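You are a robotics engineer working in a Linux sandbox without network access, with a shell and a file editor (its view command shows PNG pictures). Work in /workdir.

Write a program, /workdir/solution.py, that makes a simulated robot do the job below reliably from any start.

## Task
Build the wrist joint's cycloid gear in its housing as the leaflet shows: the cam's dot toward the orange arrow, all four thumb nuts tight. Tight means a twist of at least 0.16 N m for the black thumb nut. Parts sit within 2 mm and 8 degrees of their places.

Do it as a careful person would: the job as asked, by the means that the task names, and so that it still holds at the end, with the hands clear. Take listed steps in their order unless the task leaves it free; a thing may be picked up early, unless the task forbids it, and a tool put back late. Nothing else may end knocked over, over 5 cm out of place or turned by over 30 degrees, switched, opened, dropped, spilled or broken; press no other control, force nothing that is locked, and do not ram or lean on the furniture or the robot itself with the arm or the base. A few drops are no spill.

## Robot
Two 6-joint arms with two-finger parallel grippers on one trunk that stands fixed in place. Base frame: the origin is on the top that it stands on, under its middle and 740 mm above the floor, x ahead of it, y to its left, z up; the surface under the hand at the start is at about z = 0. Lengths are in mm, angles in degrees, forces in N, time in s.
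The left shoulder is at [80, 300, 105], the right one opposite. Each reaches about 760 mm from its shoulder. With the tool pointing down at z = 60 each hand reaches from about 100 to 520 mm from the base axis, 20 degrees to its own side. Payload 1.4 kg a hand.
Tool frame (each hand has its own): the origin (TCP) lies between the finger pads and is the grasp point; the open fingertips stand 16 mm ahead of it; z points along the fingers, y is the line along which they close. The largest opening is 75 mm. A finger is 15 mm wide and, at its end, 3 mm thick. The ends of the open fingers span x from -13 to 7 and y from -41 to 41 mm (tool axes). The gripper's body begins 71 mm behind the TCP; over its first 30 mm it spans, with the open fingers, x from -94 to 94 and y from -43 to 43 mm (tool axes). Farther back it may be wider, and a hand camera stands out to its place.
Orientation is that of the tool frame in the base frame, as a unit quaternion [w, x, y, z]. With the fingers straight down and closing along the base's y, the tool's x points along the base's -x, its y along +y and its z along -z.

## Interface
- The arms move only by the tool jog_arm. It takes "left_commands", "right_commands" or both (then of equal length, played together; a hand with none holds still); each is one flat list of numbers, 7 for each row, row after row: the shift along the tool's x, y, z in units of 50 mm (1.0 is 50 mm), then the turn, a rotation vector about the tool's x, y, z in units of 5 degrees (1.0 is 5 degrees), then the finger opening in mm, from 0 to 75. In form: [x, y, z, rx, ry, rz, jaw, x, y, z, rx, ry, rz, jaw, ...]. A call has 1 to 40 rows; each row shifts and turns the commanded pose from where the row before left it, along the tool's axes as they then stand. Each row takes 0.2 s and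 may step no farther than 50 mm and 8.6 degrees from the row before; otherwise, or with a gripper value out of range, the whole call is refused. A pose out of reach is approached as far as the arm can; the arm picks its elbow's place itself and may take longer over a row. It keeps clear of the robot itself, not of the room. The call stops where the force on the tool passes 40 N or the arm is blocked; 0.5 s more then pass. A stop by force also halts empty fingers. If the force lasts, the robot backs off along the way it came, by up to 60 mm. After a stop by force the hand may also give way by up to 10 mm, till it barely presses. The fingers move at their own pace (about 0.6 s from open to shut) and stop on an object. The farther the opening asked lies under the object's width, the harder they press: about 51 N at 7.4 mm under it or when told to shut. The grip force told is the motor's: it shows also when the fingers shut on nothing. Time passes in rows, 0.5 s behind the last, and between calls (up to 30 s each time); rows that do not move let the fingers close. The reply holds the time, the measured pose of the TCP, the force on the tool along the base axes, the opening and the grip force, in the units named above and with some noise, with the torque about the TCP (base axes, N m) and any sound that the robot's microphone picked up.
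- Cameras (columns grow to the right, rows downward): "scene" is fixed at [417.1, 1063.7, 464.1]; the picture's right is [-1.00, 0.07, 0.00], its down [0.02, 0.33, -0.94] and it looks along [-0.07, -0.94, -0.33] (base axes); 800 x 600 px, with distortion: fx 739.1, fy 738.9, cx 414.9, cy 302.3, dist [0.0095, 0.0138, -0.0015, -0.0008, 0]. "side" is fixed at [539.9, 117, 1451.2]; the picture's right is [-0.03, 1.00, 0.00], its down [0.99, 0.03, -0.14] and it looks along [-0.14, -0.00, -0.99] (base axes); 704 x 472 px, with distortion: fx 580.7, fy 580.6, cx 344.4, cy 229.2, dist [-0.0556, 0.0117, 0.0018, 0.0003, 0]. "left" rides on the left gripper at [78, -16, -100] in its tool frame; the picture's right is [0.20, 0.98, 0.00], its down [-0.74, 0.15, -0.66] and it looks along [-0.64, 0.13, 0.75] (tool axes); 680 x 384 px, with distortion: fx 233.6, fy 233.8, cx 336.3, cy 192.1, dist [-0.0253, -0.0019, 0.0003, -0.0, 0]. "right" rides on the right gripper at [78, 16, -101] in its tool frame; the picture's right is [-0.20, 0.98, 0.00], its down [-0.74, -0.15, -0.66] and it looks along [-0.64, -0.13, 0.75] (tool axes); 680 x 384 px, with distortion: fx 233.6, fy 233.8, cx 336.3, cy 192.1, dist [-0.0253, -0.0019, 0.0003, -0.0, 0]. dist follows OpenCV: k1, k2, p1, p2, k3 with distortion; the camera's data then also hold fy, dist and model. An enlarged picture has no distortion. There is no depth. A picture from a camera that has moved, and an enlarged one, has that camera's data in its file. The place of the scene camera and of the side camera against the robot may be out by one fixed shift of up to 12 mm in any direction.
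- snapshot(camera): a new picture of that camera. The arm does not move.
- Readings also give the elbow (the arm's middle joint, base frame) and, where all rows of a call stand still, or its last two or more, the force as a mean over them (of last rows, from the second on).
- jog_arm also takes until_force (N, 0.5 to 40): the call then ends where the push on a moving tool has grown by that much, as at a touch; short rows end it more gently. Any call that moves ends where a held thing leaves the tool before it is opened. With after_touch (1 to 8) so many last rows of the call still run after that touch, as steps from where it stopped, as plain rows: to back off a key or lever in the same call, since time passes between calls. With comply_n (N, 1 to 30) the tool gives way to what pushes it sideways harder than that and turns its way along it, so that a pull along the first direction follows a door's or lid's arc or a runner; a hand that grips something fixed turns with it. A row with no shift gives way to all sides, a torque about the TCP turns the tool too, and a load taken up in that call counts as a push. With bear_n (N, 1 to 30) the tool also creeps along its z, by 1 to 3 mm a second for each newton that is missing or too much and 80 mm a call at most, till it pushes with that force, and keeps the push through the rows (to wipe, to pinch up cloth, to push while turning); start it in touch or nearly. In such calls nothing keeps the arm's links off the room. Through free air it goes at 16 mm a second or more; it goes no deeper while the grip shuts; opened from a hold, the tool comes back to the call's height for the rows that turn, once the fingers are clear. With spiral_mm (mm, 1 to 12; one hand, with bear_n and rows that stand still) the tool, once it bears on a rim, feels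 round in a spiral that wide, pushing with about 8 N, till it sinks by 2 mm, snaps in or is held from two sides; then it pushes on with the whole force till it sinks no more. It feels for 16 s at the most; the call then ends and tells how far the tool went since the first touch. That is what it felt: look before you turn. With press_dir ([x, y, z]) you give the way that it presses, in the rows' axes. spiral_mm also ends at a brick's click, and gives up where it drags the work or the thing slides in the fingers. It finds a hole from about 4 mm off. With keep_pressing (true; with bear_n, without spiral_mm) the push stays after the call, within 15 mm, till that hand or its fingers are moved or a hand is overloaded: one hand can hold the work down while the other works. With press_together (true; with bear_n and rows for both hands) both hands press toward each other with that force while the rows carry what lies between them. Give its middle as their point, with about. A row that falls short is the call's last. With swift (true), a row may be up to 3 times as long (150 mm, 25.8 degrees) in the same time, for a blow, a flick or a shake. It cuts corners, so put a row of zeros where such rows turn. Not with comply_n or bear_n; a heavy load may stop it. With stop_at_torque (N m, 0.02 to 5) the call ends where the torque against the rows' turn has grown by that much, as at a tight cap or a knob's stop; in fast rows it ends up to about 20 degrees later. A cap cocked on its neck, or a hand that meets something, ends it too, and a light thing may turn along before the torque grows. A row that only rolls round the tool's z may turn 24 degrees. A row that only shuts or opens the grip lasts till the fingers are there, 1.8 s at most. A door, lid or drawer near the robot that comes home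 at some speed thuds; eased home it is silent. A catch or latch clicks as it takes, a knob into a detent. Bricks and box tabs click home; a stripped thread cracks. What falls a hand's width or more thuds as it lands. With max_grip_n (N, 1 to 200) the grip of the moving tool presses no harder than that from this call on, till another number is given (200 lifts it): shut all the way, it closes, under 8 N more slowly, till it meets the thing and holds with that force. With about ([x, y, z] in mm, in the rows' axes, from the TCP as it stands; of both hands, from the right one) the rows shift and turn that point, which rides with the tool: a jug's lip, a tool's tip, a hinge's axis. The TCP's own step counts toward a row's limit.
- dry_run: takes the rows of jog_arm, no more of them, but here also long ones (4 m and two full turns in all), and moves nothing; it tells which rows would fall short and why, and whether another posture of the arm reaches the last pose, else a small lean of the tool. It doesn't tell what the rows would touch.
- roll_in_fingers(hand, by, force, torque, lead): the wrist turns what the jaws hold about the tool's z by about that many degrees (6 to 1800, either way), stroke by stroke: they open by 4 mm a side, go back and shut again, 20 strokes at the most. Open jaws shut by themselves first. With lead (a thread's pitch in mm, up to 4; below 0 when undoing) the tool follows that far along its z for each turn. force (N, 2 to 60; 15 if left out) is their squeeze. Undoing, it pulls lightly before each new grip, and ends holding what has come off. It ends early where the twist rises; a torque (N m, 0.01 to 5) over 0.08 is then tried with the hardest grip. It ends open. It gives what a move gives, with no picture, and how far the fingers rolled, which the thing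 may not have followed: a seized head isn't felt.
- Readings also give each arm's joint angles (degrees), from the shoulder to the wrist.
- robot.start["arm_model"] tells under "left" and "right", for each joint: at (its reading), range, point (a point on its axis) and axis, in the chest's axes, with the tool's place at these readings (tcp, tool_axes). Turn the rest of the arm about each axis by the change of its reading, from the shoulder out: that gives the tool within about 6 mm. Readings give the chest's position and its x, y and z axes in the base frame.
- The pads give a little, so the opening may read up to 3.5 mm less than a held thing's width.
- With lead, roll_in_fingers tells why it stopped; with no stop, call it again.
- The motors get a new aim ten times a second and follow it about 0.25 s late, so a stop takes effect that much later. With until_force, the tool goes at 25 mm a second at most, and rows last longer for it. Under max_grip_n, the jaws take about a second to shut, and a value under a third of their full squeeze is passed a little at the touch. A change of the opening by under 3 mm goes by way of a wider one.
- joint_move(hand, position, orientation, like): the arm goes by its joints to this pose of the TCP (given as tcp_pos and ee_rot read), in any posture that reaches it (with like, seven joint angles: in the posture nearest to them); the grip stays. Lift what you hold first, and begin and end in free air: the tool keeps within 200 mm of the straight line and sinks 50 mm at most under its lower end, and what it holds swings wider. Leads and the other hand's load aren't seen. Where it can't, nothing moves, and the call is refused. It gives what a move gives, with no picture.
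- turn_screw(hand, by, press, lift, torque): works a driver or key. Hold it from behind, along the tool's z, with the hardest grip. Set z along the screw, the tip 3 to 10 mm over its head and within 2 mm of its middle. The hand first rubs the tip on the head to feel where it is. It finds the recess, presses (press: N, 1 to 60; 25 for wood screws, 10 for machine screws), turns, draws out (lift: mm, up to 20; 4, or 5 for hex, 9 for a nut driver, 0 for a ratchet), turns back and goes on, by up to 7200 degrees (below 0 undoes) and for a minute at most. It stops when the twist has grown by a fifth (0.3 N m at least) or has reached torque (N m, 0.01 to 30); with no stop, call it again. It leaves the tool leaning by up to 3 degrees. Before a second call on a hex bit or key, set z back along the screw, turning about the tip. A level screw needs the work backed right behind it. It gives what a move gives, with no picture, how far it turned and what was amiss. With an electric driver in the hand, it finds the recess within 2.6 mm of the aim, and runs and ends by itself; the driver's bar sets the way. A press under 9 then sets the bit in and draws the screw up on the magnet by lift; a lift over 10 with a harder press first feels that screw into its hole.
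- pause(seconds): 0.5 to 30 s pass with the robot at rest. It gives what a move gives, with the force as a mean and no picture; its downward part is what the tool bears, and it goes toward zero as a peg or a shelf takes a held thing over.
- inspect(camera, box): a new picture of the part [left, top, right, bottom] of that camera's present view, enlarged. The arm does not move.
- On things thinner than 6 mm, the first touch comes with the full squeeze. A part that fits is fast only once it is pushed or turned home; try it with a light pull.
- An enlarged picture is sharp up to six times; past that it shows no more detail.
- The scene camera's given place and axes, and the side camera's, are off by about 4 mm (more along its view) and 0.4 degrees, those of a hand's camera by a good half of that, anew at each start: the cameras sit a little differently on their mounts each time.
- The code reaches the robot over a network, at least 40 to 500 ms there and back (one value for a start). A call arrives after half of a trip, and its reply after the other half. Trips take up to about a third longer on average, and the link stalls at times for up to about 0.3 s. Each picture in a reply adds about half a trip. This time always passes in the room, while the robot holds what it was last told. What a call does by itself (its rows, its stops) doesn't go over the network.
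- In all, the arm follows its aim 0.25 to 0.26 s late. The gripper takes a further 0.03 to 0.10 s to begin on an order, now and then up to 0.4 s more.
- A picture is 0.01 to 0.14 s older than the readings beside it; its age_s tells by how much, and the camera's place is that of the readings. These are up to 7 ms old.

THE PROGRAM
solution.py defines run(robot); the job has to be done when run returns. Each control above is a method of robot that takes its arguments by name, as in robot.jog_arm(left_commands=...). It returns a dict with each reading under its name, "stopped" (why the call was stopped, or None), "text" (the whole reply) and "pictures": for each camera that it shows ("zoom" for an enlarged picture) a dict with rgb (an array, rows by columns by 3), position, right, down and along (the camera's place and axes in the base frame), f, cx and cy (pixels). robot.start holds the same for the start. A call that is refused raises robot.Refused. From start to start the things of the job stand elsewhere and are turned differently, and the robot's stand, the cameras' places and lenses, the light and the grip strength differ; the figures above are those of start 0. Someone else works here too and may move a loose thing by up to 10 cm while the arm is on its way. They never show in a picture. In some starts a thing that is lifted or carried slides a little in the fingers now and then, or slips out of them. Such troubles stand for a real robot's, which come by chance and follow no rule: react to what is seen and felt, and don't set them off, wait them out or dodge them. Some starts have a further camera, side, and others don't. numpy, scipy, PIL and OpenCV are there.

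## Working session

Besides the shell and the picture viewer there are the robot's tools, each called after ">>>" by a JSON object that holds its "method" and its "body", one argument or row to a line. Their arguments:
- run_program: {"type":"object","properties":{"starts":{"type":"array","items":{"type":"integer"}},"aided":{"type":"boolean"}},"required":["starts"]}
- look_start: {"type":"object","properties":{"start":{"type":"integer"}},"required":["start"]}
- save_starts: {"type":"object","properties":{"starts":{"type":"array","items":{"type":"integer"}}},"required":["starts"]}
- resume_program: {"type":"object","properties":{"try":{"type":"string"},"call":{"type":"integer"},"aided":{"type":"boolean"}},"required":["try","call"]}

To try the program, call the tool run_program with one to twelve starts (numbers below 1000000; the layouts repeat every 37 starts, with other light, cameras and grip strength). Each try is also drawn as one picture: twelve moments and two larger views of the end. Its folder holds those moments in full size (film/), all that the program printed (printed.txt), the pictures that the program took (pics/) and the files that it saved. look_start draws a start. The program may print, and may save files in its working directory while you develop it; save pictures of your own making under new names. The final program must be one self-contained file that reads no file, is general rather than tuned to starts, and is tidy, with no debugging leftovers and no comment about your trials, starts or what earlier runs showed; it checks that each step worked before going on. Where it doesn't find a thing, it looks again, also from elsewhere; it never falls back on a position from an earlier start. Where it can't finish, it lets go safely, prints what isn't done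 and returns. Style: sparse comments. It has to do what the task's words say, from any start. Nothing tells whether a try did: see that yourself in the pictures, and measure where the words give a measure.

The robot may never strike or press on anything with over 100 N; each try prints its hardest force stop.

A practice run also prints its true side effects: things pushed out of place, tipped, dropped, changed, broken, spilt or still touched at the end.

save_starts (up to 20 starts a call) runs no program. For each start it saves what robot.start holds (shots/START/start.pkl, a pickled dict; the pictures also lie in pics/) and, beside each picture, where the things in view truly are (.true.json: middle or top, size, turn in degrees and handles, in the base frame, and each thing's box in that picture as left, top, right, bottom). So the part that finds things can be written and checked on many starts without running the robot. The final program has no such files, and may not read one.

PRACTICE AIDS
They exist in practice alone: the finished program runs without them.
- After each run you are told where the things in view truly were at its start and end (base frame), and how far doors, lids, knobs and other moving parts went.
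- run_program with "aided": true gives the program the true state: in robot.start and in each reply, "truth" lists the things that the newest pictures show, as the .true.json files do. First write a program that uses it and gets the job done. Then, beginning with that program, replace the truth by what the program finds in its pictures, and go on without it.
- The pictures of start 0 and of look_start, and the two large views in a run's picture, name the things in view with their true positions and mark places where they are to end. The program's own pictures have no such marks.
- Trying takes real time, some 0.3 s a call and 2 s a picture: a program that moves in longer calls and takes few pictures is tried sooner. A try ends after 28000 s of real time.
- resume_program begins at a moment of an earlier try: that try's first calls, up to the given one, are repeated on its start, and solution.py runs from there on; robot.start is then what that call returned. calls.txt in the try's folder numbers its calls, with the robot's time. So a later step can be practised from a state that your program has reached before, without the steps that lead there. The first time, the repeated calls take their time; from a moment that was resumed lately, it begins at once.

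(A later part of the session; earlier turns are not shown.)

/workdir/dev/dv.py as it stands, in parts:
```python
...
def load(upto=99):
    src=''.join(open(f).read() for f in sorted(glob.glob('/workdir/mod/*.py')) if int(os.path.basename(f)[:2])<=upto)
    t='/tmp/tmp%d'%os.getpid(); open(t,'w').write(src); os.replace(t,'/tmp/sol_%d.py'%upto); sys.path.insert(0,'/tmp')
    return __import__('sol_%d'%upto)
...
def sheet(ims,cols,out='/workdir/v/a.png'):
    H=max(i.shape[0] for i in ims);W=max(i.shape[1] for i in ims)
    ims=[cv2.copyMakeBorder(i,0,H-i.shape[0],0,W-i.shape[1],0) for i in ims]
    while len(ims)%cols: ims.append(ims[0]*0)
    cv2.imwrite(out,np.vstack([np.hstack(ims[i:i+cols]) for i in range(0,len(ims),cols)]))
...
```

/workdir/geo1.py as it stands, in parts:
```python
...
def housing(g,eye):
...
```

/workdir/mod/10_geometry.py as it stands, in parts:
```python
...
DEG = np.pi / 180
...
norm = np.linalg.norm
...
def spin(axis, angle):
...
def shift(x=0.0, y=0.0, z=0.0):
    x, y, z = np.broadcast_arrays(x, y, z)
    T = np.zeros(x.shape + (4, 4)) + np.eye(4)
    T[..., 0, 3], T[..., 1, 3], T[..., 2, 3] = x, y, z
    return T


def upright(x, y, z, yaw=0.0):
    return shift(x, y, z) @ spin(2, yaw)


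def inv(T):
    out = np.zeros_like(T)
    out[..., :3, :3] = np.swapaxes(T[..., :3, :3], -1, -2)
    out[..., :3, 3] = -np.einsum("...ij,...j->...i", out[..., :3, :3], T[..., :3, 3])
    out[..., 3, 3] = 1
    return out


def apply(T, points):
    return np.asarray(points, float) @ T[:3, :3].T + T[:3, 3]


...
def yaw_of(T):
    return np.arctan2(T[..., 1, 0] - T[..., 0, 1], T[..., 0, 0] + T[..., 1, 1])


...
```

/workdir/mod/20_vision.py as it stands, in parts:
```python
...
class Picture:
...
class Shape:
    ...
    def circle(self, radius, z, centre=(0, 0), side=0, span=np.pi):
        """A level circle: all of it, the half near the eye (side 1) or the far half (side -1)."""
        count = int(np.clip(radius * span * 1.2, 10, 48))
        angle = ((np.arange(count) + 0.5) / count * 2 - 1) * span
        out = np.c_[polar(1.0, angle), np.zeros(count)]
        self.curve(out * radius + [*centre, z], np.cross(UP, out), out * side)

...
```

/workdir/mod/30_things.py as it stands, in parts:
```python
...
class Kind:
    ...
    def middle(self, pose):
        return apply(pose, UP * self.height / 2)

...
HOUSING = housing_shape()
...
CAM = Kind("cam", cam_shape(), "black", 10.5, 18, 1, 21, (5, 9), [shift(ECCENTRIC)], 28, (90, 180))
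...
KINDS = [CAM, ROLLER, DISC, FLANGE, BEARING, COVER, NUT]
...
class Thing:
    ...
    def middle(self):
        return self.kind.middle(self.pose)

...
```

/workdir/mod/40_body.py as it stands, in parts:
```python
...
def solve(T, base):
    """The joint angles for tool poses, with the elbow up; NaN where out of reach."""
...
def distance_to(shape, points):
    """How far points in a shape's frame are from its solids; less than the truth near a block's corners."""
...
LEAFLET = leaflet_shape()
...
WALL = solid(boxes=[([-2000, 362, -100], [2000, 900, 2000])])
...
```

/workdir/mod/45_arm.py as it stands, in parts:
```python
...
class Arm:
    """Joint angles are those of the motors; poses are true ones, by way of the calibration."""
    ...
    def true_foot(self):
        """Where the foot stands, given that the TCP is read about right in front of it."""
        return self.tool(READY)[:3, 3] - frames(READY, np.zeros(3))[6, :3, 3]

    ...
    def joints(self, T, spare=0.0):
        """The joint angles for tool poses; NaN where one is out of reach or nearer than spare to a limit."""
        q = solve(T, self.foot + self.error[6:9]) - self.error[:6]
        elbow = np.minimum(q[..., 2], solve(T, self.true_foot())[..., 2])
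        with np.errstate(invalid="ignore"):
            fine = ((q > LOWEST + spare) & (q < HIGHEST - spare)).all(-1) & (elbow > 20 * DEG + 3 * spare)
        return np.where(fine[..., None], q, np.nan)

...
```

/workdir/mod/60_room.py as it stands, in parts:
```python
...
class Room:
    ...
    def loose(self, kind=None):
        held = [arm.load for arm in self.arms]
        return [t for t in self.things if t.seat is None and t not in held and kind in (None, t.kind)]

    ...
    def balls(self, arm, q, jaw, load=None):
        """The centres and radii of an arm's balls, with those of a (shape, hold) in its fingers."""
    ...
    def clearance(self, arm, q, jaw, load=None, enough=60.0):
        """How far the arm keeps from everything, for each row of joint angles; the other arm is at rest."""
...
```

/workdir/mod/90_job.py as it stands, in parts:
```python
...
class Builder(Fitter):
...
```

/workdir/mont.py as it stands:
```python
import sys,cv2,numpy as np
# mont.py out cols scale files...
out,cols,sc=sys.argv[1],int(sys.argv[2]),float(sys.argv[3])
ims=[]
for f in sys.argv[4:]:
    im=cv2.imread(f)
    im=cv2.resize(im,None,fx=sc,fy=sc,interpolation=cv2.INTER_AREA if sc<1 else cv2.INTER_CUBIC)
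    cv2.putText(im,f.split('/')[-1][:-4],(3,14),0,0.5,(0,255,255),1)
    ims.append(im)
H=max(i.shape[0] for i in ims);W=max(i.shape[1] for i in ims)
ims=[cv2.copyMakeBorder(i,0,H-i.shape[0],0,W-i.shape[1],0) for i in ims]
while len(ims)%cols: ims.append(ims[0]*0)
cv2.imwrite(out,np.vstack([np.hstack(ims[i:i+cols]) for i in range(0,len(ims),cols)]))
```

>>> {"method": "run_program", "body": {
  "starts": [34,28,18,32,21,23,5,36]
}}

```text
start 34: the program ran to its end; ended at 237 s after 122 calls; force stops 0; side effects: none; picture: runs/017_start34/film.png
truly, at the start (base frame, mm): eccentric cam middle [419.0, 305.0, 9.0], turned 168.0 degrees; bronze roller middle [439.0, 134.0, 8.0], turned -86.0 degrees; bronze roller middle [458.0, 168.0, 8.0], turned -78.0 degrees; bronze roller middle [292.0, 267.0, 8.0], turned 134.0 degrees; bronze roller middle [301.0, 146.0, 8.0], turned 29.0 degrees; bronze roller middle [247.0, 210.0, 8.0], turned 76.0 degrees; bronze roller middle [591.0, 270.0, 8.0], turned 138.0 degrees; bronze roller middle [413.0, 178.0, 8.0], turned -89.0 degrees; bronze roller middle [478.0, 39.0, 8.0], turned -67.0 degrees; cycloid disc middle [728.0, 70.0, 12.0], turned 48.0 degrees; output flange middle [251.0, 84.0, 20.0], turned 46.0 degrees; ball bearing middle [8.0, -111.0, 5.0], turned 78.0 degrees; gear cover middle [299.0, -86.0, 11.0], turned -133.0 degrees; black thumb nut middle [171.0, -170.0, 8.0], turned 11.0 degrees; black thumb nut middle [136.0, 93.0, 8.0], turned 175.0 degrees; black thumb nut middle [154.0, -32.0, 8.0], turned -46.0 degrees
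truly, at the end (base frame, mm): eccentric cam middle [419.0, 305.0, 9.0], turned 168.0 degrees; bronze roller middle [439.0, 134.0, 8.0], turned -86.0 degrees; bronze roller middle [458.0, 168.0, 8.0], turned -78.0 degrees; bronze roller middle [292.0, 267.0, 8.0], turned 134.0 degrees; bronze roller middle [301.0, 146.0, 8.0], turned 29.0 degrees; bronze roller middle [247.0, 210.0, 8.0], turned 76.0 degrees; bronze roller middle [591.0, 270.0, 8.0], turned 138.0 degrees; bronze roller middle [413.0, 178.0, 8.0], turned -89.0 degrees; bronze roller middle [478.0, 39.0, 8.0], turned -67.0 degrees; cycloid disc middle [728.0, 70.0, 12.0], turned 48.0 degrees; output flange middle [251.0, 84.0, 20.0], turned 46.0 degrees; ball bearing middle [8.0, -111.0, 5.0], turned 78.0 degrees; gear cover middle [299.0, -86.0, 11.0], turned -133.0 degrees; black thumb nut middle [171.0, -170.0, 8.0], turned 11.0 degrees; black thumb nut middle [136.0, 93.0, 8.0], turned 175.0 degrees; black thumb nut middle [154.0, -32.0, 8.0], turned -46.0 degrees
['thumb nut', 'disc 710 276 cinf', 'none']

start 28: the program ran to its end; ended at 202 s after 96 calls; force stops 0; side effects: none; picture: runs/017_start28/film.png
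truly, at the start (base frame, mm): eccentric cam middle [160.0, 185.0, 9.0], turned -28.0 degrees; bronze roller middle [204.0, 58.0, 8.0], turned -157.0 degrees; bronze roller middle [294.0, 102.0, 8.0], turned 149.0 degrees; bronze roller middle [87.0, -10.0, 8.0], turned 4.0 degrees; bronze roller middle [340.0, 273.0, 8.0], turned -106.0 degrees; bronze roller middle [303.0, 54.0, 8.0], turned 47.0 degrees; bronze roller middle [292.0, 146.0, 8.0], turned -41.0 degrees; bronze roller middle [403.0, 58.0, 8.0], turned 79.0 degrees; bronze roller middle [256.0, 71.0, 8.0], turned -81.0 degrees; cycloid disc middle [232.0, -88.0, 12.0], turned -156.0 degrees; output flange middle [408.0, -255.0, 20.0], turned -63.0 degrees; ball bearing middle [769.0, -174.0, 5.0], turned 75.0 degrees; gear cover middle [534.0, -154.0, 11.0], turned 134.0 degrees; black thumb nut middle [491.0, -447.0, 8.0], turned 54.0 degrees; black thumb nut middle [492.0, -23.0, 8.0], turned -97.0 degrees; black thumb nut middle [485.0, -282.0, 8.0], turned -177.0 degrees
truly, at the end (base frame, mm): eccentric cam middle [160.0, 185.0, 9.0], turned -28.0 degrees; bronze roller middle [204.0, 58.0, 8.0], turned -157.0 degrees; bronze roller middle [294.0, 102.0, 8.0], turned 149.0 degrees; bronze roller middle [87.0, -10.0, 8.0], turned 4.0 degrees; bronze roller middle [340.0, 273.0, 8.0], turned -106.0 degrees; bronze roller middle [303.0, 54.0, 8.0], turned 47.0 degrees; bronze roller middle [292.0, 146.0, 8.0], turned -41.0 degrees; bronze roller middle [403.0, 58.0, 8.0], turned 79.0 degrees; bronze roller middle [256.0, 71.0, 8.0], turned -81.0 degrees; cycloid disc middle [232.0, -88.0, 12.0], turned -156.0 degrees; output flange middle [408.0, -255.0, 20.0], turned -63.0 degrees; ball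 bearing middle [704.0, -209.0, 5.0], turned 75.0 degrees; gear cover middle [534.0, -154.0, 11.0], turned 134.0 degrees; black thumb nut middle [491.0, -447.0, 8.0], turned 54.0 degrees; black thumb nut middle [492.0, -23.0, 8.0], turned -97.0 degrees; black thumb nut middle [485.0, -282.0, 8.0], turned -177.0 degrees
['bear 720 359 cinf']

start 18: the program ran to its end; ended at 159 s after 82 calls; force stops 0; side effects: none; picture: runs/017_start18/film.png
truly, at the start (base frame, mm): eccentric cam middle [288.0, -176.0, 9.0], turned -165.0 degrees; bronze roller middle [506.0, -46.0, 8.0], turned -115.0 degrees; bronze roller middle [171.0, 59.0, 8.0], turned 145.0 degrees; bronze roller middle [325.0, -191.0, 8.0], turned -130.0 degrees; bronze roller middle [297.0, 283.0, 8.0], turned 161.0 degrees; bronze roller middle [79.0, 136.0, 8.0], turned -154.0 degrees; bronze roller middle [140.0, 90.0, 8.0], turned 40.0 degrees; bronze roller middle [318.0, 12.0, 8.0], turned -67.0 degrees; bronze roller middle [293.0, 100.0, 8.0], turned 88.0 degrees; cycloid disc middle [240.0, -96.0, 12.0], turned 15.0 degrees; output flange middle [678.0, -270.0, 20.0], turned 168.0 degrees; ball bearing middle [337.0, -301.0, 5.0], turned -158.0 degrees; gear cover middle [507.0, -193.0, 11.0], turned 53.0 degrees; black thumb nut middle [773.0, -135.0, 8.0], turned 138.0 degrees; black thumb nut middle [485.0, -371.0, 8.0], turned -73.0 degrees; black thumb nut middle [642.0, -420.0, 8.0], turned 68.0 degrees
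truly, at the end (base frame, mm): eccentric cam middle [288.0, -176.0, 9.0], turned -165.0 degrees; bronze roller middle [506.0, -46.0, 8.0], turned -115.0 degrees; bronze roller middle [171.0, 59.0, 8.0], turned 145.0 degrees; bronze roller middle [325.0, -191.0, 8.0], turned -130.0 degrees; bronze roller middle [297.0, 283.0, 8.0], turned 161.0 degrees; bronze roller middle [79.0, 136.0, 8.0], turned -154.0 degrees; bronze roller middle [140.0, 90.0, 8.0], turned 40.0 degrees; bronze roller middle [318.0, 12.0, 8.0], turned -67.0 degrees; bronze roller middle [293.0, 100.0, 8.0], turned 88.0 degrees; cycloid disc middle [240.0, -96.0, 12.0], turned 15.0 degrees; output flange middle [678.0, -270.0, 20.0], turned 168.0 degrees; ball bearing middle [337.0, -301.0, 5.0], turned -158.0 degrees; gear cover middle [507.0, -193.0, 11.0], turned 53.0 degrees; black thumb nut middle [773.0, -135.0, 8.0], turned 138.0 degrees; black thumb nut middle [485.0, -371.0, 8.0], turned -73.0 degrees; black thumb nut middle [642.0, -420.0, 8.0], turned 68.0 degrees
['thum 730 335 cinf', 'none']

start 32: the program ran to its end; ended at 210 s after 132 calls; force stops 0; side effects: none; picture: runs/017_start32/film.png
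truly, at the start (base frame, mm): eccentric cam middle [159.0, 98.0, 9.0], turned -150.0 degrees; bronze roller middle [96.0, 64.0, 8.0], turned -39.0 degrees; bronze roller middle [228.0, 207.0, 8.0], turned -172.0 degrees; bronze roller middle [282.0, 160.0, 8.0], turned -20.0 degrees; bronze roller middle [279.0, 17.0, 8.0], turned 117.0 degrees; bronze roller middle [310.0, 138.0, 8.0], turned 142.0 degrees; bronze roller middle [317.0, 102.0, 8.0], turned 137.0 degrees; bronze roller middle [278.0, -73.0, 8.0], turned -104.0 degrees; bronze roller middle [48.0, 146.0, 8.0], turned 11.0 degrees; cycloid disc middle [189.0, -97.0, 12.0], turned 89.0 degrees; output flange middle [285.0, -162.0, 20.0], turned -21.0 degrees; ball bearing middle [403.0, 38.0, 5.0], turned -118.0 degrees; gear cover middle [531.0, -170.0, 11.0], turned 103.0 degrees; black thumb nut middle [708.0, -351.0, 8.0], turned -66.0 degrees; black thumb nut middle [472.0, -18.0, 8.0], turned -10.0 degrees; black thumb nut middle [607.0, -303.0, 8.0], turned 172.0 degrees
truly, at the end (base frame, mm): eccentric cam middle [159.0, 98.0, 9.0], turned -150.0 degrees; bronze roller middle [96.0, 64.0, 8.0], turned -39.0 degrees; bronze roller middle [228.0, 207.0, 8.0], turned -172.0 degrees; bronze roller middle [282.0, 160.0, 8.0], turned -20.0 degrees; bronze roller middle [279.0, 17.0, 8.0], turned 117.0 degrees; bronze roller middle [310.0, 138.0, 8.0], turned 142.0 degrees; bronze roller middle [317.0, 102.0, 8.0], turned 137.0 degrees; bronze roller middle [221.0, -5.0, 8.0], turned -104.0 degrees; bronze roller middle [48.0, 146.0, 8.0], turned 11.0 degrees; cycloid disc middle [189.0, -97.0, 12.0], turned 89.0 degrees; output flange middle [285.0, -162.0, 20.0], turned -21.0 degrees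; ball bearing middle [403.0, 38.0, 5.0], turned -118.0 degrees; gear cover middle [531.0, -170.0, 11.0], turned 103.0 degrees; black thumb nut middle [708.0, -351.0, 8.0], turned -66.0 degrees; black thumb nut middle [472.0, -18.0, 8.0], turned -10.0 degrees; black thumb nut middle [607.0, -303.0, 8.0], turned 172.0 degrees
['roll 315 73 c4', 'thum 743 348 cinf', 'none']

start 21: the program ran to its end; ended at 179 s after 103 calls; force stops 0; side effects: none; picture: runs/017_start21/film.png
truly, at the start (base frame, mm): eccentric cam middle [261.0, 206.0, 9.0], turned -118.0 degrees; bronze roller middle [347.0, 5.0, 8.0], turned 57.0 degrees; bronze roller middle [273.0, 74.0, 8.0], turned 91.0 degrees; bronze roller middle [321.0, -37.0, 8.0], turned -69.0 degrees; bronze roller middle [265.0, -174.0, 8.0], turned 123.0 degrees; bronze roller middle [93.0, -29.0, 8.0], turned 72.0 degrees; bronze roller middle [498.0, -128.0, 8.0], turned 153.0 degrees; bronze roller middle [159.0, -3.0, 8.0], turned -102.0 degrees; bronze roller middle [309.0, 107.0, 8.0], turned -124.0 degrees; cycloid disc middle [238.0, -91.0, 12.0], turned 120.0 degrees; output flange middle [518.0, -547.0, 20.0], turned -132.0 degrees; ball bearing middle [458.0, -226.0, 5.0], turned -135.0 degrees; gear cover middle [541.0, -286.0, 11.0], turned -43.0 degrees; black thumb nut middle [770.0, -265.0, 8.0], turned 80.0 degrees; black thumb nut middle [577.0, -448.0, 8.0], turned 158.0 degrees; black thumb nut middle [451.0, -440.0, 8.0], turned -151.0 degrees
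truly, at the end (base frame, mm): eccentric cam middle [261.0, 206.0, 9.0], turned -118.0 degrees; bronze roller middle [347.0, 5.0, 8.0], turned 57.0 degrees; bronze roller middle [273.0, 74.0, 8.0], turned 91.0 degrees; bronze roller middle [321.0, -37.0, 8.0], turned -69.0 degrees; bronze roller middle [265.0, -174.0, 8.0], turned 123.0 degrees; bronze roller middle [93.0, -29.0, 8.0], turned 72.0 degrees; bronze roller middle [498.0, -128.0, 8.0], turned 153.0 degrees; bronze roller middle [159.0, -3.0, 8.0], turned -102.0 degrees; bronze roller middle [309.0, 107.0, 8.0], turned -124.0 degrees; cycloid disc middle [238.0, -91.0, 12.0], turned 120.0 degrees; output flange middle [518.0, -547.0, 20.0], turned -132.0 degrees; ball bearing middle [458.0, -226.0, 5.0], turned -135.0 degrees; gear cover middle [541.0, -286.0, 11.0], turned -43.0 degrees; black thumb nut middle [289.0, -260.0, 8.0], turned 151.0 degrees; black thumb nut middle [722.0, -270.0, 10.0], turned 87.0 degrees; black thumb nut middle [577.0, -448.0, 8.0], turned 158.0 degrees
['cam 743 608 cinf', 'thum 713 372 cinf']

start 23: the program ran to its end; ended at 148 s after 96 calls; force stops 0; side effects: none; picture: runs/017_start23/film.png
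truly, at the start (base frame, mm): eccentric cam middle [209.0, 88.0, 9.0], turned 134.0 degrees; bronze roller middle [378.0, 34.0, 8.0], turned 121.0 degrees; bronze roller middle [290.0, 84.0, 8.0], turned 97.0 degrees; bronze roller middle [253.0, -82.0, 8.0], turned -16.0 degrees; bronze roller middle [227.0, 234.0, 8.0], turned 56.0 degrees; bronze roller middle [220.0, -154.0, 8.0], turned -10.0 degrees; bronze roller middle [169.0, -89.0, 8.0], turned 84.0 degrees; bronze roller middle [373.0, 225.0, 8.0], turned -35.0 degrees; bronze roller middle [253.0, -17.0, 8.0], turned 112.0 degrees; cycloid disc middle [363.0, 300.0, 12.0], turned 149.0 degrees; output flange middle [440.0, -279.0, 20.0], turned -66.0 degrees; ball bearing middle [729.0, -313.0, 5.0], turned -87.0 degrees; gear cover middle [537.0, -180.0, 11.0], turned -36.0 degrees; black thumb nut middle [748.0, -158.0, 8.0], turned -161.0 degrees; black thumb nut middle [531.0, -422.0, 8.0], turned -58.0 degrees; black thumb nut middle [625.0, -255.0, 8.0], turned -17.0 degrees
truly, at the end (base frame, mm): eccentric cam middle [209.0, 88.0, 9.0], turned 134.0 degrees; bronze roller middle [203.0, 8.0, 8.0], turned 141.0 degrees; bronze roller middle [290.0, 84.0, 8.0], turned 97.0 degrees; bronze roller middle [253.0, -82.0, 8.0], turned -16.0 degrees; bronze roller middle [227.0, 234.0, 8.0], turned 56.0 degrees; bronze roller middle [220.0, -154.0, 8.0], turned -10.0 degrees; bronze roller middle [169.0, -89.0, 8.0], turned 84.0 degrees; bronze roller middle [373.0, 225.0, 8.0], turned -35.0 degrees; bronze roller middle [253.0, -17.0, 8.0], turned 112.0 degrees; cycloid disc middle [363.0, 300.0, 12.0], turned 149.0 degrees; output flange middle [440.0, -279.0, 20.0], turned -66.0 degrees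; ball bearing middle [729.0, -313.0, 5.0], turned -87.0 degrees; gear cover middle [537.0, -180.0, 11.0], turned -36.0 degrees; black thumb nut middle [748.0, -158.0, 8.0], turned -161.0 degrees; black thumb nut middle [531.0, -422.0, 8.0], turned -58.0 degrees; black thumb nut middle [625.0, -255.0, 8.0], turned -17.0 degrees
['roll 418 78 c0', 'thum 706 329 cinf', 'none']

start 5: the program ran to its end; ended at 169 s after 104 calls; force stops 0; side effects: none; picture: runs/017_start5/film.png
truly, at the start (base frame, mm): eccentric cam middle [272.0, 3.0, 9.0], turned -170.0 degrees; bronze roller middle [350.0, 254.0, 8.0], turned -145.0 degrees; bronze roller middle [404.0, 246.0, 8.0], turned -23.0 degrees; bronze roller middle [261.0, 48.0, 8.0], turned 79.0 degrees; bronze roller middle [410.0, 351.0, 8.0], turned 5.0 degrees; bronze roller middle [440.0, 141.0, 8.0], turned 126.0 degrees; bronze roller middle [201.0, 430.0, 8.0], turned -152.0 degrees; bronze roller middle [463.0, 186.0, 8.0], turned -23.0 degrees; bronze roller middle [228.0, 244.0, 8.0], turned -156.0 degrees; cycloid disc middle [158.0, 137.0, 12.0], turned 116.0 degrees; output flange middle [235.0, 358.0, 20.0], turned -117.0 degrees; ball bearing middle [379.0, -24.0, 5.0], turned -111.0 degrees; gear cover middle [411.0, -176.0, 11.0], turned 2.0 degrees; black thumb nut middle [264.0, 122.0, 8.0], turned 35.0 degrees; black thumb nut middle [449.0, -1.0, 8.0], turned -61.0 degrees; black thumb nut middle [289.0, -65.0, 8.0], turned 105.0 degrees
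truly, at the end (base frame, mm): eccentric cam middle [272.0, 3.0, 9.0], turned -170.0 degrees; bronze roller middle [350.0, 254.0, 8.0], turned -145.0 degrees; bronze roller middle [404.0, 246.0, 8.0], turned -23.0 degrees; bronze roller middle [261.0, 48.0, 8.0], turned 79.0 degrees; bronze roller middle [410.0, 351.0, 8.0], turned 5.0 degrees; bronze roller middle [440.0, 141.0, 8.0], turned 126.0 degrees; bronze roller middle [201.0, 430.0, 8.0], turned -152.0 degrees; bronze roller middle [463.0, 186.0, 8.0], turned -23.0 degrees; bronze roller middle [228.0, 244.0, 8.0], turned -156.0 degrees; cycloid disc middle [158.0, 137.0, 12.0], turned 116.0 degrees; output flange middle [235.0, 358.0, 20.0], turned -117.0 degrees; ball bearing middle [379.0, -24.0, 5.0], turned -111.0 degrees; gear cover middle [411.0, -176.0, 11.0], turned 2.0 degrees; black thumb nut middle [264.0, 122.0, 8.0], turned 35.0 degrees; black thumb nut middle [449.0, -1.0, 8.0], turned -61.0 degrees; black thumb nut middle [289.0, -65.0, 8.0], turned 105.0 degrees
['roll 417 73 c4']

start 36: the program ran to its end; ended at 171 s after 112 calls; force stops 0; side effects: none; picture: runs/017_start36/film.png
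truly, at the start (base frame, mm): eccentric cam middle [454.0, 214.0, 9.0], turned 116.0 degrees; bronze roller middle [346.0, 27.0, 8.0], turned -144.0 degrees; bronze roller middle [434.0, 303.0, 8.0], turned 39.0 degrees; bronze roller middle [541.0, 371.0, 8.0], turned -162.0 degrees; bronze roller middle [567.0, 391.0, 8.0], turned -49.0 degrees; bronze roller middle [488.0, 271.0, 8.0], turned 175.0 degrees; bronze roller middle [478.0, 324.0, 8.0], turned 88.0 degrees; bronze roller middle [446.0, 139.0, 8.0], turned 101.0 degrees; bronze roller middle [386.0, 373.0, 8.0], turned -141.0 degrees; cycloid disc middle [260.0, 219.0, 12.0], turned 88.0 degrees; output flange middle [367.0, 265.0, 20.0], turned -40.0 degrees; ball bearing middle [192.0, 61.0, 5.0], turned -54.0 degrees; gear cover middle [248.0, -47.0, 11.0], turned -139.0 degrees; black thumb nut middle [231.0, -192.0, 8.0], turned -1.0 degrees; black thumb nut middle [72.0, -45.0, 8.0], turned -41.0 degrees; black thumb nut middle [116.0, 99.0, 8.0], turned -2.0 degrees
truly, at the end (base frame, mm): eccentric cam middle [454.0, 214.0, 9.0], turned 116.0 degrees; bronze roller middle [180.0, 167.0, 7.0], turned 167.0 degrees; bronze roller middle [434.0, 303.0, 8.0], turned 39.0 degrees; bronze roller middle [541.0, 371.0, 8.0], turned -162.0 degrees; bronze roller middle [567.0, 391.0, 8.0], turned -49.0 degrees; bronze roller middle [488.0, 271.0, 8.0], turned 175.0 degrees; bronze roller middle [478.0, 324.0, 8.0], turned 88.0 degrees; bronze roller middle [391.0, 432.0, 8.0], turned 142.0 degrees; bronze roller middle [386.0, 373.0, 8.0], turned -141.0 degrees; cycloid disc middle [260.0, 219.0, 12.0], turned 88.0 degrees; output flange middle [367.0, 265.0, 20.0], turned -40.0 degrees;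 ball bearing middle [192.0, 61.0, 5.0], turned -54.0 degrees; gear cover middle [248.0, -47.0, 11.0], turned -139.0 degrees; black thumb nut middle [231.0, -192.0, 8.0], turned -1.0 degrees; black thumb nut middle [72.0, -45.0, 8.0], turned -41.0 degrees; black thumb nut middle [116.0, 99.0, 8.0], turned -2.0 degrees
Mishap: the right arm was stopped: stopped in row 5 (right hand): the held thing left the tool; the commanded pose is now the measured one.
['roll 397 78 c1', 'roll 421 73 c2']
```

```bash
cd /workdir && sed -n '/STATE survey/,$p' runs/017_start5/log.txt | cut -c1-170 | head -20; echo; sed -n '/STATE survey/,$p' runs/017_start21/log.txt | cut -c1-190 | head -48; grep -B7 "blob black.*cam" runs/017_start21/log.txt | cut -c1-120 | head -24
```

```text
 157.6   62 STATE survey
 157.6   62 HARD roller 416.81 72.66 4.16 10.0
 167.5   63   ident roller 0 0.96 55 [464.56 187.12  -2.08] 0.0 85
 167.5   63 blob gold [468.57 188.5    8.  ] roller
 167.5   63   ident cam 0 0.44 68 [524.89  78.87  -0.13] 156.75 86
 167.5   63   ident thumb nut 0 0.2 59 [523.43  76.06  -0.18] -0.0 87
 167.5   63 blob black [505.28  83.99   9.  ] None
 167.5   63   ident roller 0 0.0 0 [0. 0. 0.] 0.0 88
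 167.5   63   ident roller 90 0.0 0 [-8.  0.  8.] 0.0 89
 167.5   63 LOST roller [442.21 133.94   0.  ]

 127.1   64 STATE survey
 127.1   64 HARD cam 742.58 608.35 inf 10.0
 149.9   65   ident cam 0 0.18 120 [ 710.37 -668.07   -0.41] -71.86 95
 149.9   66   ident cam 90 0.39 109 [ 705.13 -667.28    9.59] 46.07 96
 149.9   66   ident cam 180 0.18 104 [ 710.08 -666.77   17.71] 0.0 97
 149.9   66 LOST cam [ 707.94 -667.27   10.47]
 149.9   66 HARD thumb nut 713.36 371.94 inf 10.0
 159.7   68   ident cam 0 0.41 120 [ 666.54 -196.4    -0.62] 162.32 98
 159.7   68   ident thumb nut 0 0.27 101 [ 666.53 -193.17   -0.1 ] 0.0 99
 159.7   68 blob black [ 658.6  -177.47    9.  ] None
 159.7   68   ident thumb nut 0 0.97 95 [ 773.08 -267.31   -0.91] -0.0 100
 159.7   68 sight thumb nut right q [  5.33  64.64  46.13   9.61  -4.26 -92.18] moved [ 0.    0.    0.    0.56 -1.18 -0.91] lag [ 0.02  0.31  0.14 -0.09 -0.39 -0.23]
 162.4   68     steer [  0.35   0.22 -29.41] -> [-0.07  0.58  2.56] lag [-0.04  0.54  0.21 -0.32 -0.44 -0.3 ] [0.1 0.  0. ]
 163.2   68     settle [ 0.06 -0.58 -2.57] -> [ 0.34 -0.49 -1.07]
 163.2   68   ident thumb nut 0 0.92 99 [ 772.44 -269.24   -1.06] 0.0 101
 163.2   69   ident thumb nut 90 0.6 129 [ 761.1  -281.03   11.01] 45.64 102
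 163.2   69   ident thumb nut 180 0.56 122 [ 773.17 -268.34   19.32] 0.0 103
 163.2   69   hook 119.0 [-0.64 -1.93 -0.15] [  5.24  66.83  48.13   5.73  -4.63 -92.51]
 165.3   69     steer [ -1.26  -1.67 -10.97] -> [-1.17  1.12 -1.94] lag [-0.13  0.56 -0.25  0.16 -0.58 -0.38] [-3.9  0.5  1.3]
 166.1   69     settle [ 1.17 -1.13  1.93] -> [ 0.32 -0.92  3.58]
 166.9   69     settle [ 0.32 -0.92  3.58] -> [-0.27 -0.11  1.33]
 166.9   69   ident thumb nut 0 0.85 102 [ 772.91 -270.13   -1.42] 0.0 104
 166.9   70   ident thumb nut 90 0.65 82 [ 769.64 -264.92   10.53] -100.84 105
 166.9   70   ident thumb nut 180 0.63 115 [ 773.12 -269.83   19.4 ] 0.0 106
 166.9   70   hook 119.0 [ 0.46 -0.89 -0.36] [  5.    67.85  48.89   4.13  -4.9  -92.58]
 168.5   70     settle [-0.89 -0.32 -2.64] -> [ 0.97 -0.93  0.09]
 169.3   70     settle [ 0.97 -0.93  0.09] -> [1.05 0.08 1.09]
 170.1   70     settle [1.05 0.08 1.09] -> [ 0.09  0.08 -0.85]
 171.7   70   press [ 0.8  -0.02 -1.3 ] [0.6 0.1 0.9] 107
 176.5   70   pulled [-83.71  -5.24 -10.59] [ 2.7  0.5 -0.6] [-84.9   -4.04   0.  ] 108
 178.3   70     steer [ 0.  0. 42.] -> [-2.22  0.9   0.45] lag [ 0.1  -0.26 -0.26  0.17  0.07  0.37] [-0.5 -0.7 -0.6]
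 178.3   70 LOST thumb nut [ 690.64 -273.57    0.  ]
 178.3   70   ident cam 0 0.52 120 [ 726.32 -269.69    0.99] -73.86 109
 178.3   71   ident thumb nut 0 0.56 100 [ 725.96 -272.4     0.08] -0.0 110
 178.3   71   ident cam 90 0.61 96 [ 721.54 -276.38    9.21] -136.24 111
 178.3   72   ident thumb nut 90 0.72 85 [ 730.66 -264.     10.83] -119.93 112
 178.3   72   ident cam 180 0.58 107 [ 725.23 -270.84   18.24] 0.0 113
 178.3   72   ident thumb nut 180 0.52 120 [ 728.32 -270.2    19.26] 0.0 114
 178.3   72 blob black [ 727.23 -271.57    9.  ] None
 110.5   41   ident roller 0 0.93 100 [ 497.66 -128.1    -2.  ] -0.0 41
 110.5   41   ident roller 90 0.48 110 [ 502.5  -133.12    6.49] 134.57 42
 110.5   41 blob gold [ 497.51 -127.4     8.  ] roller
 110.5   41   ident roller 0 0.98 100 [272.8   74.63  -1.44] -0.0 43
 110.5   42 blob gold [273.2  74.4   8. ] roller
 110.5   42   ident cam 0 0.95 121 [259.92 206.69  -0.58] -117.19 44
 110.5   42   ident thumb nut 0 0.58 85 [260.61 206.86  -0.6 ] -0.0 45
 110.5   42 blob black [261.55 206.     9.  ] cam
--
 117.8   47 survey left [ -55.14    1.81   86.64   50.01   21.48 -105.65] ['thumb nut']
 127.1   48   ident cam 0 0.36 121 [ 741.83 -711.24    0.04] 11.55 59
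 127.1   48   ident thumb nut 0 0.35 103 [ 706.43 -674.91   -0.07] 0.0 60
 127.1   50   ident cam 90 0.74 121 [ 707.94 -667.27   10.48] 45.42 61
 127.1   50   ident thumb nut 90 0.64 123 [ 741.66 -704.72   11.57] -134.59 62
 127.1   50   ident cam 180 0.43 112 [ 705.03 -674.99   18.06] 0.0 63
 127.1   51   ident thumb nut 180 0.28 123 [ 709.39 -677.8    14.77] 0.0 64
 127.1   51 blob black [ 701.29 -676.1     9.  ] cam
```

```bash
cd /workdir && cat > dev/st.py <<'E'
from dv import *
S=load(); exec('from sol_99 import *'); S.log=lambda *a:None
def state(run,name):
    d,arms,room,things=pickle.load(open(f'/workdir/runs/{run}/{name}.state','rb')); s=Builder.__new__(Builder); s.__dict__.update(d); s.arms=[]
    start=pickle.load(open('/workdir/shots/0/start.pkl','rb'))
    for a in arms:
        arm=Arm.__new__(Arm); arm.__dict__.update(a); s.arms.append(arm); arm.lens=Picture(start['pictures'][arm.name])
    s.room=Room(s.arms); s.room.__dict__.update(room)
    s.room.things=[Thing(next(k for k in KINDS if k.name==n),p,seat) for n,p,seat in things]
    return s
E
cat > /tmp/t.py <<'E'
import sys; sys.path.insert(0,'/workdir/dev')
from st import *
for st in (34,18,32,23):
    b=state(f'017_start{st}','survey'); room=b.room
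    t=max(room.loose(),key=lambda t:min(norm(a.foot-t.middle()) for a in b.arms)); arm=min(b.arms,key=lambda a:norm(a.foot-t.middle())); out=np.arctan2(*(t.middle()-arm.foot)[1::-1])
    print(st,t.kind.name,t.middle(),arm.name,arm.true_foot(),arm.error[:6]/DEG,arm.error[6:9],[ (o.kind.name,round(norm(o.middle()-t.middle()))) for o in room.loose() if o is not t and norm(o.middle()-t.middle())<170])
    for pitch in (46,52,58,64,70,76):
        row=[]
        for way in (-1,1):
            tool=upright(*t.middle()[:2],t.kind.height,out)@shift(min(t.kind.radius,20))@spin(1,np.pi-pitch*DEG)@upright(0,0,5-16,way*np.pi/2)@shift(0,way*3.7)
            q=solve(tool,arm.foot+arm.error[6:9])-arm.error[:6]; qt=solve(tool,arm.true_foot())
            room.things.remove(t); c=room.clearance(arm,q,0) if not np.isnan(q).any() else 0; room.things.append(t)
            row+=[(q/DEG).round(),(qt[2]/DEG).round(),np.round(c)]
        print(' ',pitch,*row)
E
python3 /tmp/t.py
```

```text
34 disc [733.1   74.09  12.25] left [ 60.64 300.99  -3.77] [ 0.44 -0.12 -0.33  1.31 -0.3  -4.98] [ 5.62  2.85 -3.84] []
  46 [-15.  nan  nan  nan   3. -82.] nan 0 [-24.  nan  nan  nan  -3.  92.] nan 0
  52 [-15.  nan  nan  nan   3. -83.] nan 0 [-24.  nan  nan  nan  -3.  92.] nan 0
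  58 [-15.  69.  43.   9.   4. -83.] 39.0 [-30.] [-24.  69.  43.   9.  -4.  92.] 39.0 [-44.]
  64 [-15.  66.  55.  -5.   4. -83.] 52.0 [-29.] [-24.  66.  54.  -5.  -4.  93.] 51.0 [-45.]
  70 [-15.  65.  62. -18.   4. -84.] 59.0 [-29.] [-24.  66.  61. -18.  -4.  93.] 59.0 [-45.]
  76 [-15.  66.  66. -29.   4. -84.] 63.0 [-30.] [-24.  66.  66. -29.  -5.  94.] 63.0 [-45.]
18 thumb nut [ 773.15 -142.92    7.5 ] right [  60.9  -301.18   -3.87] [-0.48  0.04  0.87  0.78 -0.61 -1.9 ] [ 5.04 -0.28  1.5 ] [('flange', 165)]
  46 [ 17.  nan  nan  nan   4. -85.] nan 0 [ 9. nan nan nan -2. 89.] nan 0
  52 [ 17.  nan  nan  nan   4. -85.] nan 0 [ 9. nan nan nan -3. 89.] nan 0
  58 [ 17.  76.  31.  13.   4. -86.] 24.0 [-36.] [ 9. 76. 32. 13. -3. 90.] 24.0 [-36.]
  64 [ 17.  71.  46.  -3.   5. -86.] 43.0 [-40.] [ 9. 71. 46. -3. -3. 90.] 43.0 [-35.]
  70 [ 17.  70.  54. -16.   5. -87.] 52.0 [-43.] [  9.  70.  54. -16.  -3.  90.] 52.0 [-35.]
  76 [ 17.  71.  58. -27.   5. -87.] 57.0 [-45.] [  9.  71.  58. -27.  -4.  91.] 57.0 [-37.]
32 thumb nut [ 787.24 -148.76    7.5 ] right [  59.55 -303.43   -2.69] [-0.27  0.86 -0.58  1.12  1.    0.91] [ 1.2  -0.52 -2.06] []
  46 [ 16.  nan  nan  nan   2. -88.] nan 0 [ 8. nan nan nan -4. 86.] nan 0
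  52 [ 16.  nan  nan  nan   2. -88.] nan 0 [ 8. nan nan nan -4. 87.] nan 0
  58 [ 16.  nan  nan  nan   3. -89.] nan 0 [ 8. nan nan nan -4. 87.] nan 0
  64 [ 16.  79.  30.   6.   3. -89.] 25.0 [-27.] [ 8. 79. 30.  6. -5. 87.] 26.0 [-30.]
  70 [ 16.  75.  43.  -9.   3. -89.] 40.0 [-29.] [ 8. 75. 43. -9. -5. 88.] 41.0 [-34.]
  76 [ 16.  75.  49. -21.   3. -90.] 47.0 [-31.] [  8.  75.  49. -21.  -5.  88.] 47.0 [-37.]
23 thumb nut [ 751.46 -158.77    7.5 ] right [  59.68 -300.58   -4.13] [-0.71  0.5  -1.14  2.6  -1.65 -1.16] [ 7.48 -2.75 -4.98] [('thumb nut', 156), ('bearing', 163)]
  46 [ 17.  nan  nan  nan   5. -86.] nan 0 [ 8. nan nan nan -1. 88.] nan 0
  52 [ 17.  68.  42.  16.   5. -86.] 33.0 [-37.] [ 8. 68. 42. 16. -1. 89.] 33.0 [-18.]
  58 [ 17.  64.  55.   1.   6. -86.] 50.0 [-39.] [ 8. 63. 56.  1. -2. 89.] 50.0 [-16.]
  64 [ 17.  62.  64. -12.   6. -87.] 59.0 [-43.] [  8.  62.  65. -12.  -2.  89.] 59.0 [-15.]
  70 [ 17.  62.  70. -24.   6. -87.] 65.0 [-44.] [  8.  62.  70. -24.  -2.  90.] 65.0 [-15.]
  76 [ 17.  64.  73. -35.   7. -88.] 69.0 [-34.] [  8.  63.  74. -35.  -2.  90.] 69.0 [-16.]
```

```bash
cd /workdir && cat > /tmp/t.py <<'E'
import sys; sys.path.insert(0,'/workdir/dev')
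from st import *
ims=[]
for st in (34,18,32,23):
    b=state(f'017_start{st}','survey'); room=b.room
    t=max(room.loose(),key=lambda t:min(norm(a.foot-t.middle()) for a in b.arms)); arm=min(b.arms,key=lambda a:norm(a.foot-t.middle())); out=np.arctan2(*(t.middle()-arm.foot)[1::-1])
    print(st,'housing',room.housing[:2,3],yaw_of(room.housing)/DEG,'leaflet',room.leaflet is not None and (inv(room.housing)@room.leaflet)[:3,3],'part',apply(inv(room.housing),t.middle()))
    im=np.full((500,500,3),255,'u1'); P=lambda p:(int(250-p[1]*.42),int(430-p[0]*.45))
    for way in (-1,1):
        tool=upright(*t.middle()[:2],t.kind.height,out)@shift(min(t.kind.radius,20))@spin(1,np.pi-64*DEG)@upright(0,0,5-16,way*np.pi/2)@shift(0,way*3.7)
        q=solve(tool,arm.foot+arm.error[6:9])-arm.error[:6]; c,r,l=room.balls(arm,q[None],0); c=c[0]
        for name,(shape,pose) in [('housing',(HOUSING,room.housing)),('leaflet',(LEAFLET,room.leaflet)),('wall',(WALL,room.housing))]:
            d=distance_to(shape,apply(inv(pose),c))-r; k=d.argmin(); print('  ',way,name,d.min().round(),'link',l[k],c[k].round(),r[k],end=';')
        print()
        for p,rr in zip(c,r): cv2.circle(im,P(p),int(rr*.43),(200,100,0) if way>0 else (0,150,0),1)
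    for shape,pose in ((HOUSING,room.housing),(LEAFLET,room.leaflet)):
        for p in apply(pose,shape.samples[:,:3]): cv2.circle(im,P(p),1,(0,0,255),-1)
    for o in room.loose(): cv2.circle(im,P(o.middle()),int(o.kind.radius*.43),(0,0,0),-1)
    ims.append(im)
ims+=[cv2.resize(cv2.imread(f'/workdir/shots/{st}/pics/000_scene.png'),(500,375)) for st in (34,18)]
sheet(ims,3)
E
python3 /tmp/t.py
```

```text
34 housing [361.68  54.5 ] -134.77942447884277 leaflet [ 16.01 158.23 -53.14] part [-275.53  249.85  -43.75]
   -1 housing 88.0 link 2.0 [473. 197. 186.] 42.0;   -1 leaflet -24.0 link 6.0 [631.  17.  97.] 19.0;   -1 wall 85.0 link 6.0 [755.  61.  28.] 1.5;
   1 housing 46.0 link 2.0 [528. 103. 138.] 42.0;   1 leaflet -40.0 link 6.0 [638.  22.  41.] 18.0;   1 wall 86.0 link 6.0 [756.  62.  28.] 1.5;
18 housing [374.2 -68.5] -44.9826105703396 leaflet [ 26.63 141.78 -50.8 ] part [334.79 229.38 -48.5 ]
   -1 housing 64.0 link 2.0 [ 519. -162.  150.] 42.0;   -1 leaflet -35.0 link 6.0 [670. -84.  68.] 20.0;   -1 wall 110.0 link 6.0 [717. -73.  59.] 13.5;
   1 housing 91.0 link 1.0 [ 332. -262.  191.] 44.0;   1 leaflet -30.0 link 6.0 [670. -78.  87.] 19.0;   1 wall 114.0 link 6.0 [ 789. -134.   18.] 1.5;
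32 housing [376.29 -67.1 ] -45.197763302910445 leaflet [ 24.12 146.73 -53.29] part [347.52 234.05 -48.5 ]
   -1 housing 51.0 link 1.0 [ 330. -223.  151.] 44.0;   -1 leaflet -22.0 link 6.0 [684. -88.  68.] 20.0;   -1 wall 104.0 link 6.0 [732. -78.  59.] 13.5;
   1 housing 59.0 link 1.0 [ 338. -264.  152.] 44.0;   1 leaflet -25.0 link 6.0 [685. -82.  87.] 19.0;   1 wall 109.0 link 6.0 [ 803. -140.   18.] 1.5;
23 housing [375.24 -68.14] -45.21537839843092 leaflet [ 38.18 142.16 -52.35] part [329.35 203.18 -48.5 ]
   -1 housing 59.0 link 2.0 [ 501. -174.  155.] 42.0;   -1 leaflet -38.0 link 6.0 [655. -97.  31.] 18.0;   -1 wall 135.0 link 6.0 [696. -88.  59.] 13.5;
   1 housing 94.0 link 2.0 [ 475. -250.  184.] 42.0;   1 leaflet -10.0 link 6.0 [649. -92.  87.] 19.0;   1 wall 140.0 link 6.0 [ 767. -150.   18.] 1.5;
```

View /workdir/v/a.png

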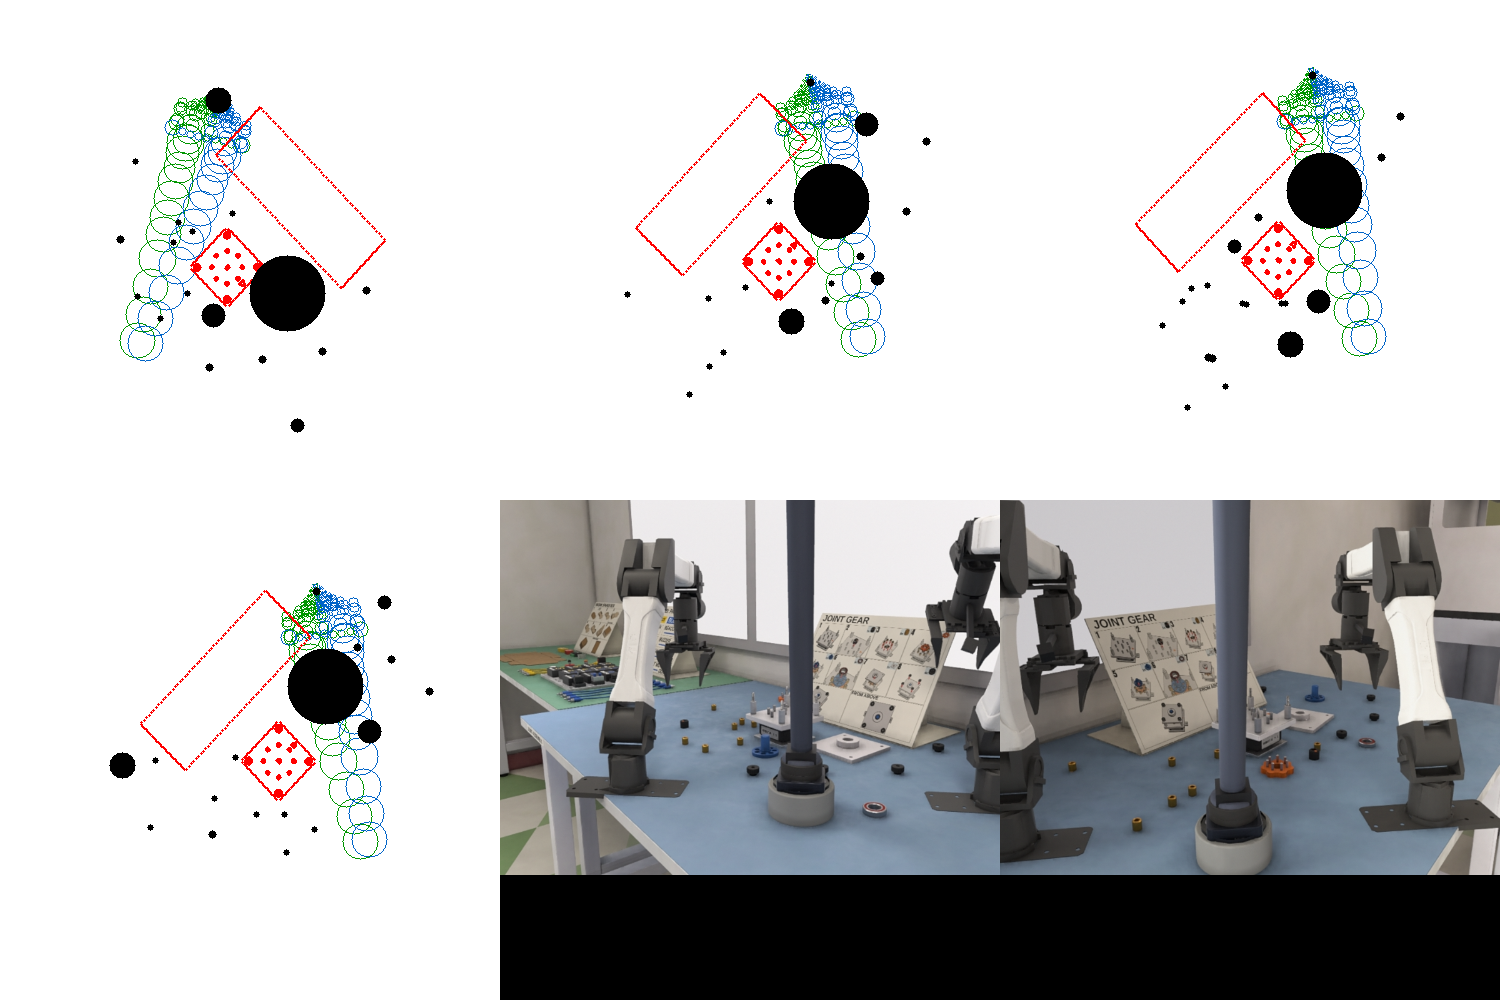

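```bash
cd /workdir && cat > /tmp/t.py <<'E'
import sys; sys.path.insert(0,'/workdir/dev')
from st import *
for st in (34,18,32,23,21):
    b=state(f'017_start{st}','survey'); room=b.room
    t=max([t for t in room.loose() if t.kind is not CAM],key=lambda t:min(norm(a.foot-t.middle()) for a in b.arms)); arm=min(b.arms,key=lambda a:norm(a.foot-t.middle())); out=np.arctan2(*(t.middle()-arm.foot)[1::-1])
    O=np.array(list(product(range(-36,37,4),range(40,80,3),range(-115,116,10))))
    h,p,r=O.T*DEG
    tools=upright(*t.middle()[:2],t.kind.height,out+h)@shift(min(t.kind.radius,20))@spin(1,np.pi-p)@upright(0,0,6-16,r)@shift(np.where(abs(r)<84*DEG,-7,0),np.sign(r)*3.8)
    q=arm.joints(tools,1.5*DEG); ok=~np.isnan(q).any(1); room.things.remove(t)
    c=np.full(len(q),-99.); c[ok]=room.clearance(arm,q[ok],0,enough=12)
    print(st,t.kind.name,ok.sum(),(c>0).sum(),c.max().round())
    for pp in range(40,80,3):
        k=np.nonzero((O[:,1]==pp)&(c>1))[0]
        if len(k): k=k[np.argsort(-(c[k].clip(0,8)+q[k,2]/DEG/2))[:4]]; print('  p',pp,len(k),*['h%d r%d c%.0f e%.0f;'%(O[j,0],O[j,2],c[j],q[j,2]/DEG) for j in k])
E
python3 /tmp/t.py; python3 mont.py v/a.png 3 0.75 runs/017_start21/ov_10[4789]*.jpg runs/017_start21/ov_112*.jpg runs/017_start21/ov_061*
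```

```text
34 disc 2248 9 6.0
  p 67 1 h-20 r-95 c3 e36;
  p 70 1 h-20 r-95 c4 e41;
  p 73 3 h-20 r-95 c1 e45; h-24 r-85 c6 e35; h-24 r-95 c1 e37;
  p 76 2 h-24 r-85 c3 e39; h-24 r-75 c2 e34;
18 thumb nut 1710 0 -1.0
32 thumb nut 1038 9 8.0
  p 64 1 h28 r-95 c2 e34;
  p 67 4 h32 r-85 c8 e33; h28 r-95 c1 e41; h28 r-85 c3 e37; h32 r-95 c2 e36;
  p 70 4 h28 r-85 c2 e43; h32 r-85 c4 e39; h36 r-75 c4 e34; h36 r-85 c4 e33;
23 thumb nut 2839 83 12.0
  p 52 1 h12 r115 c3 e40;
  p 55 4 h12 r105 c4 e43; h12 r115 c1 e47; h16 r115 c1 e41; h12 r95 c3 e38;
  p 58 4 h12 r105 c6 e49; h16 r95 c11 e39; h16 r105 c6 e43; h12 r95 c4 e46;
  p 61 4 h12 r95 c6 e51; h16 r95 c12 e46; h16 r85 c10 e43; h12 r85 c4 e49;
  p 64 4 h12 r95 c7 e56; h16 r85 c11 e49; h16 r95 c7 e51; h12 r85 c4 e54;
  p 67 4 h16 r85 c9 e53; h12 r85 c4 e58; h16 r75 c10 e49; h16 r65 c9 e48;
  p 70 4 h12 r85 c4 e61; h16 r75 c7 e53; h16 r65 c7 e52; h16 r85 c4 e57;
  p 73 4 h16 r65 c5 e56; h12 r75 c1 e61; h20 r65 c5 e51; h16 r75 c2 e57;
21 thumb nut 2227 688 12.0
  p 52 4 h16 r-105 c12 e37; h-12 r105 c12 e37; h12 r-105 c12 e37; h-8 r105 c12 e35;
  p 55 4 h16 r-105 c11 e46; h-12 r105 c11 e45; h12 r-105 c11 e45; h-8 r105 c11 e44;
  p 58 4 h16 r-95 c12 e48; h-16 r95 c12 e48; h-12 r95 c12 e48; h12 r-95 c12 e48;
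  p 61 4 h16 r-95 c12 e54; h-16 r95 c12 e54; h-12 r95 c12 e54; h12 r-95 c12 e54;
  p 64 4 h16 r-85 c12 e56; h-16 r85 c12 e56; h16 r-95 c7 e58; h-16 r95 c7 e58;
  p 67 4 h16 r-85 c9 e60; h-16 r85 c9 e60; h-12 r85 c9 e59; h12 r-85 c9 e59;
  p 70 4 h-16 r75 c7 e62; h-16 r65 c10 e59; h-20 r75 c7 e61; h-12 r75 c7 e61;
  p 73 4 h-16 r65 c5 e63; h-12 r65 c5 e62; h-20 r65 c5 e62; h-8 r65 c5 e62;
```

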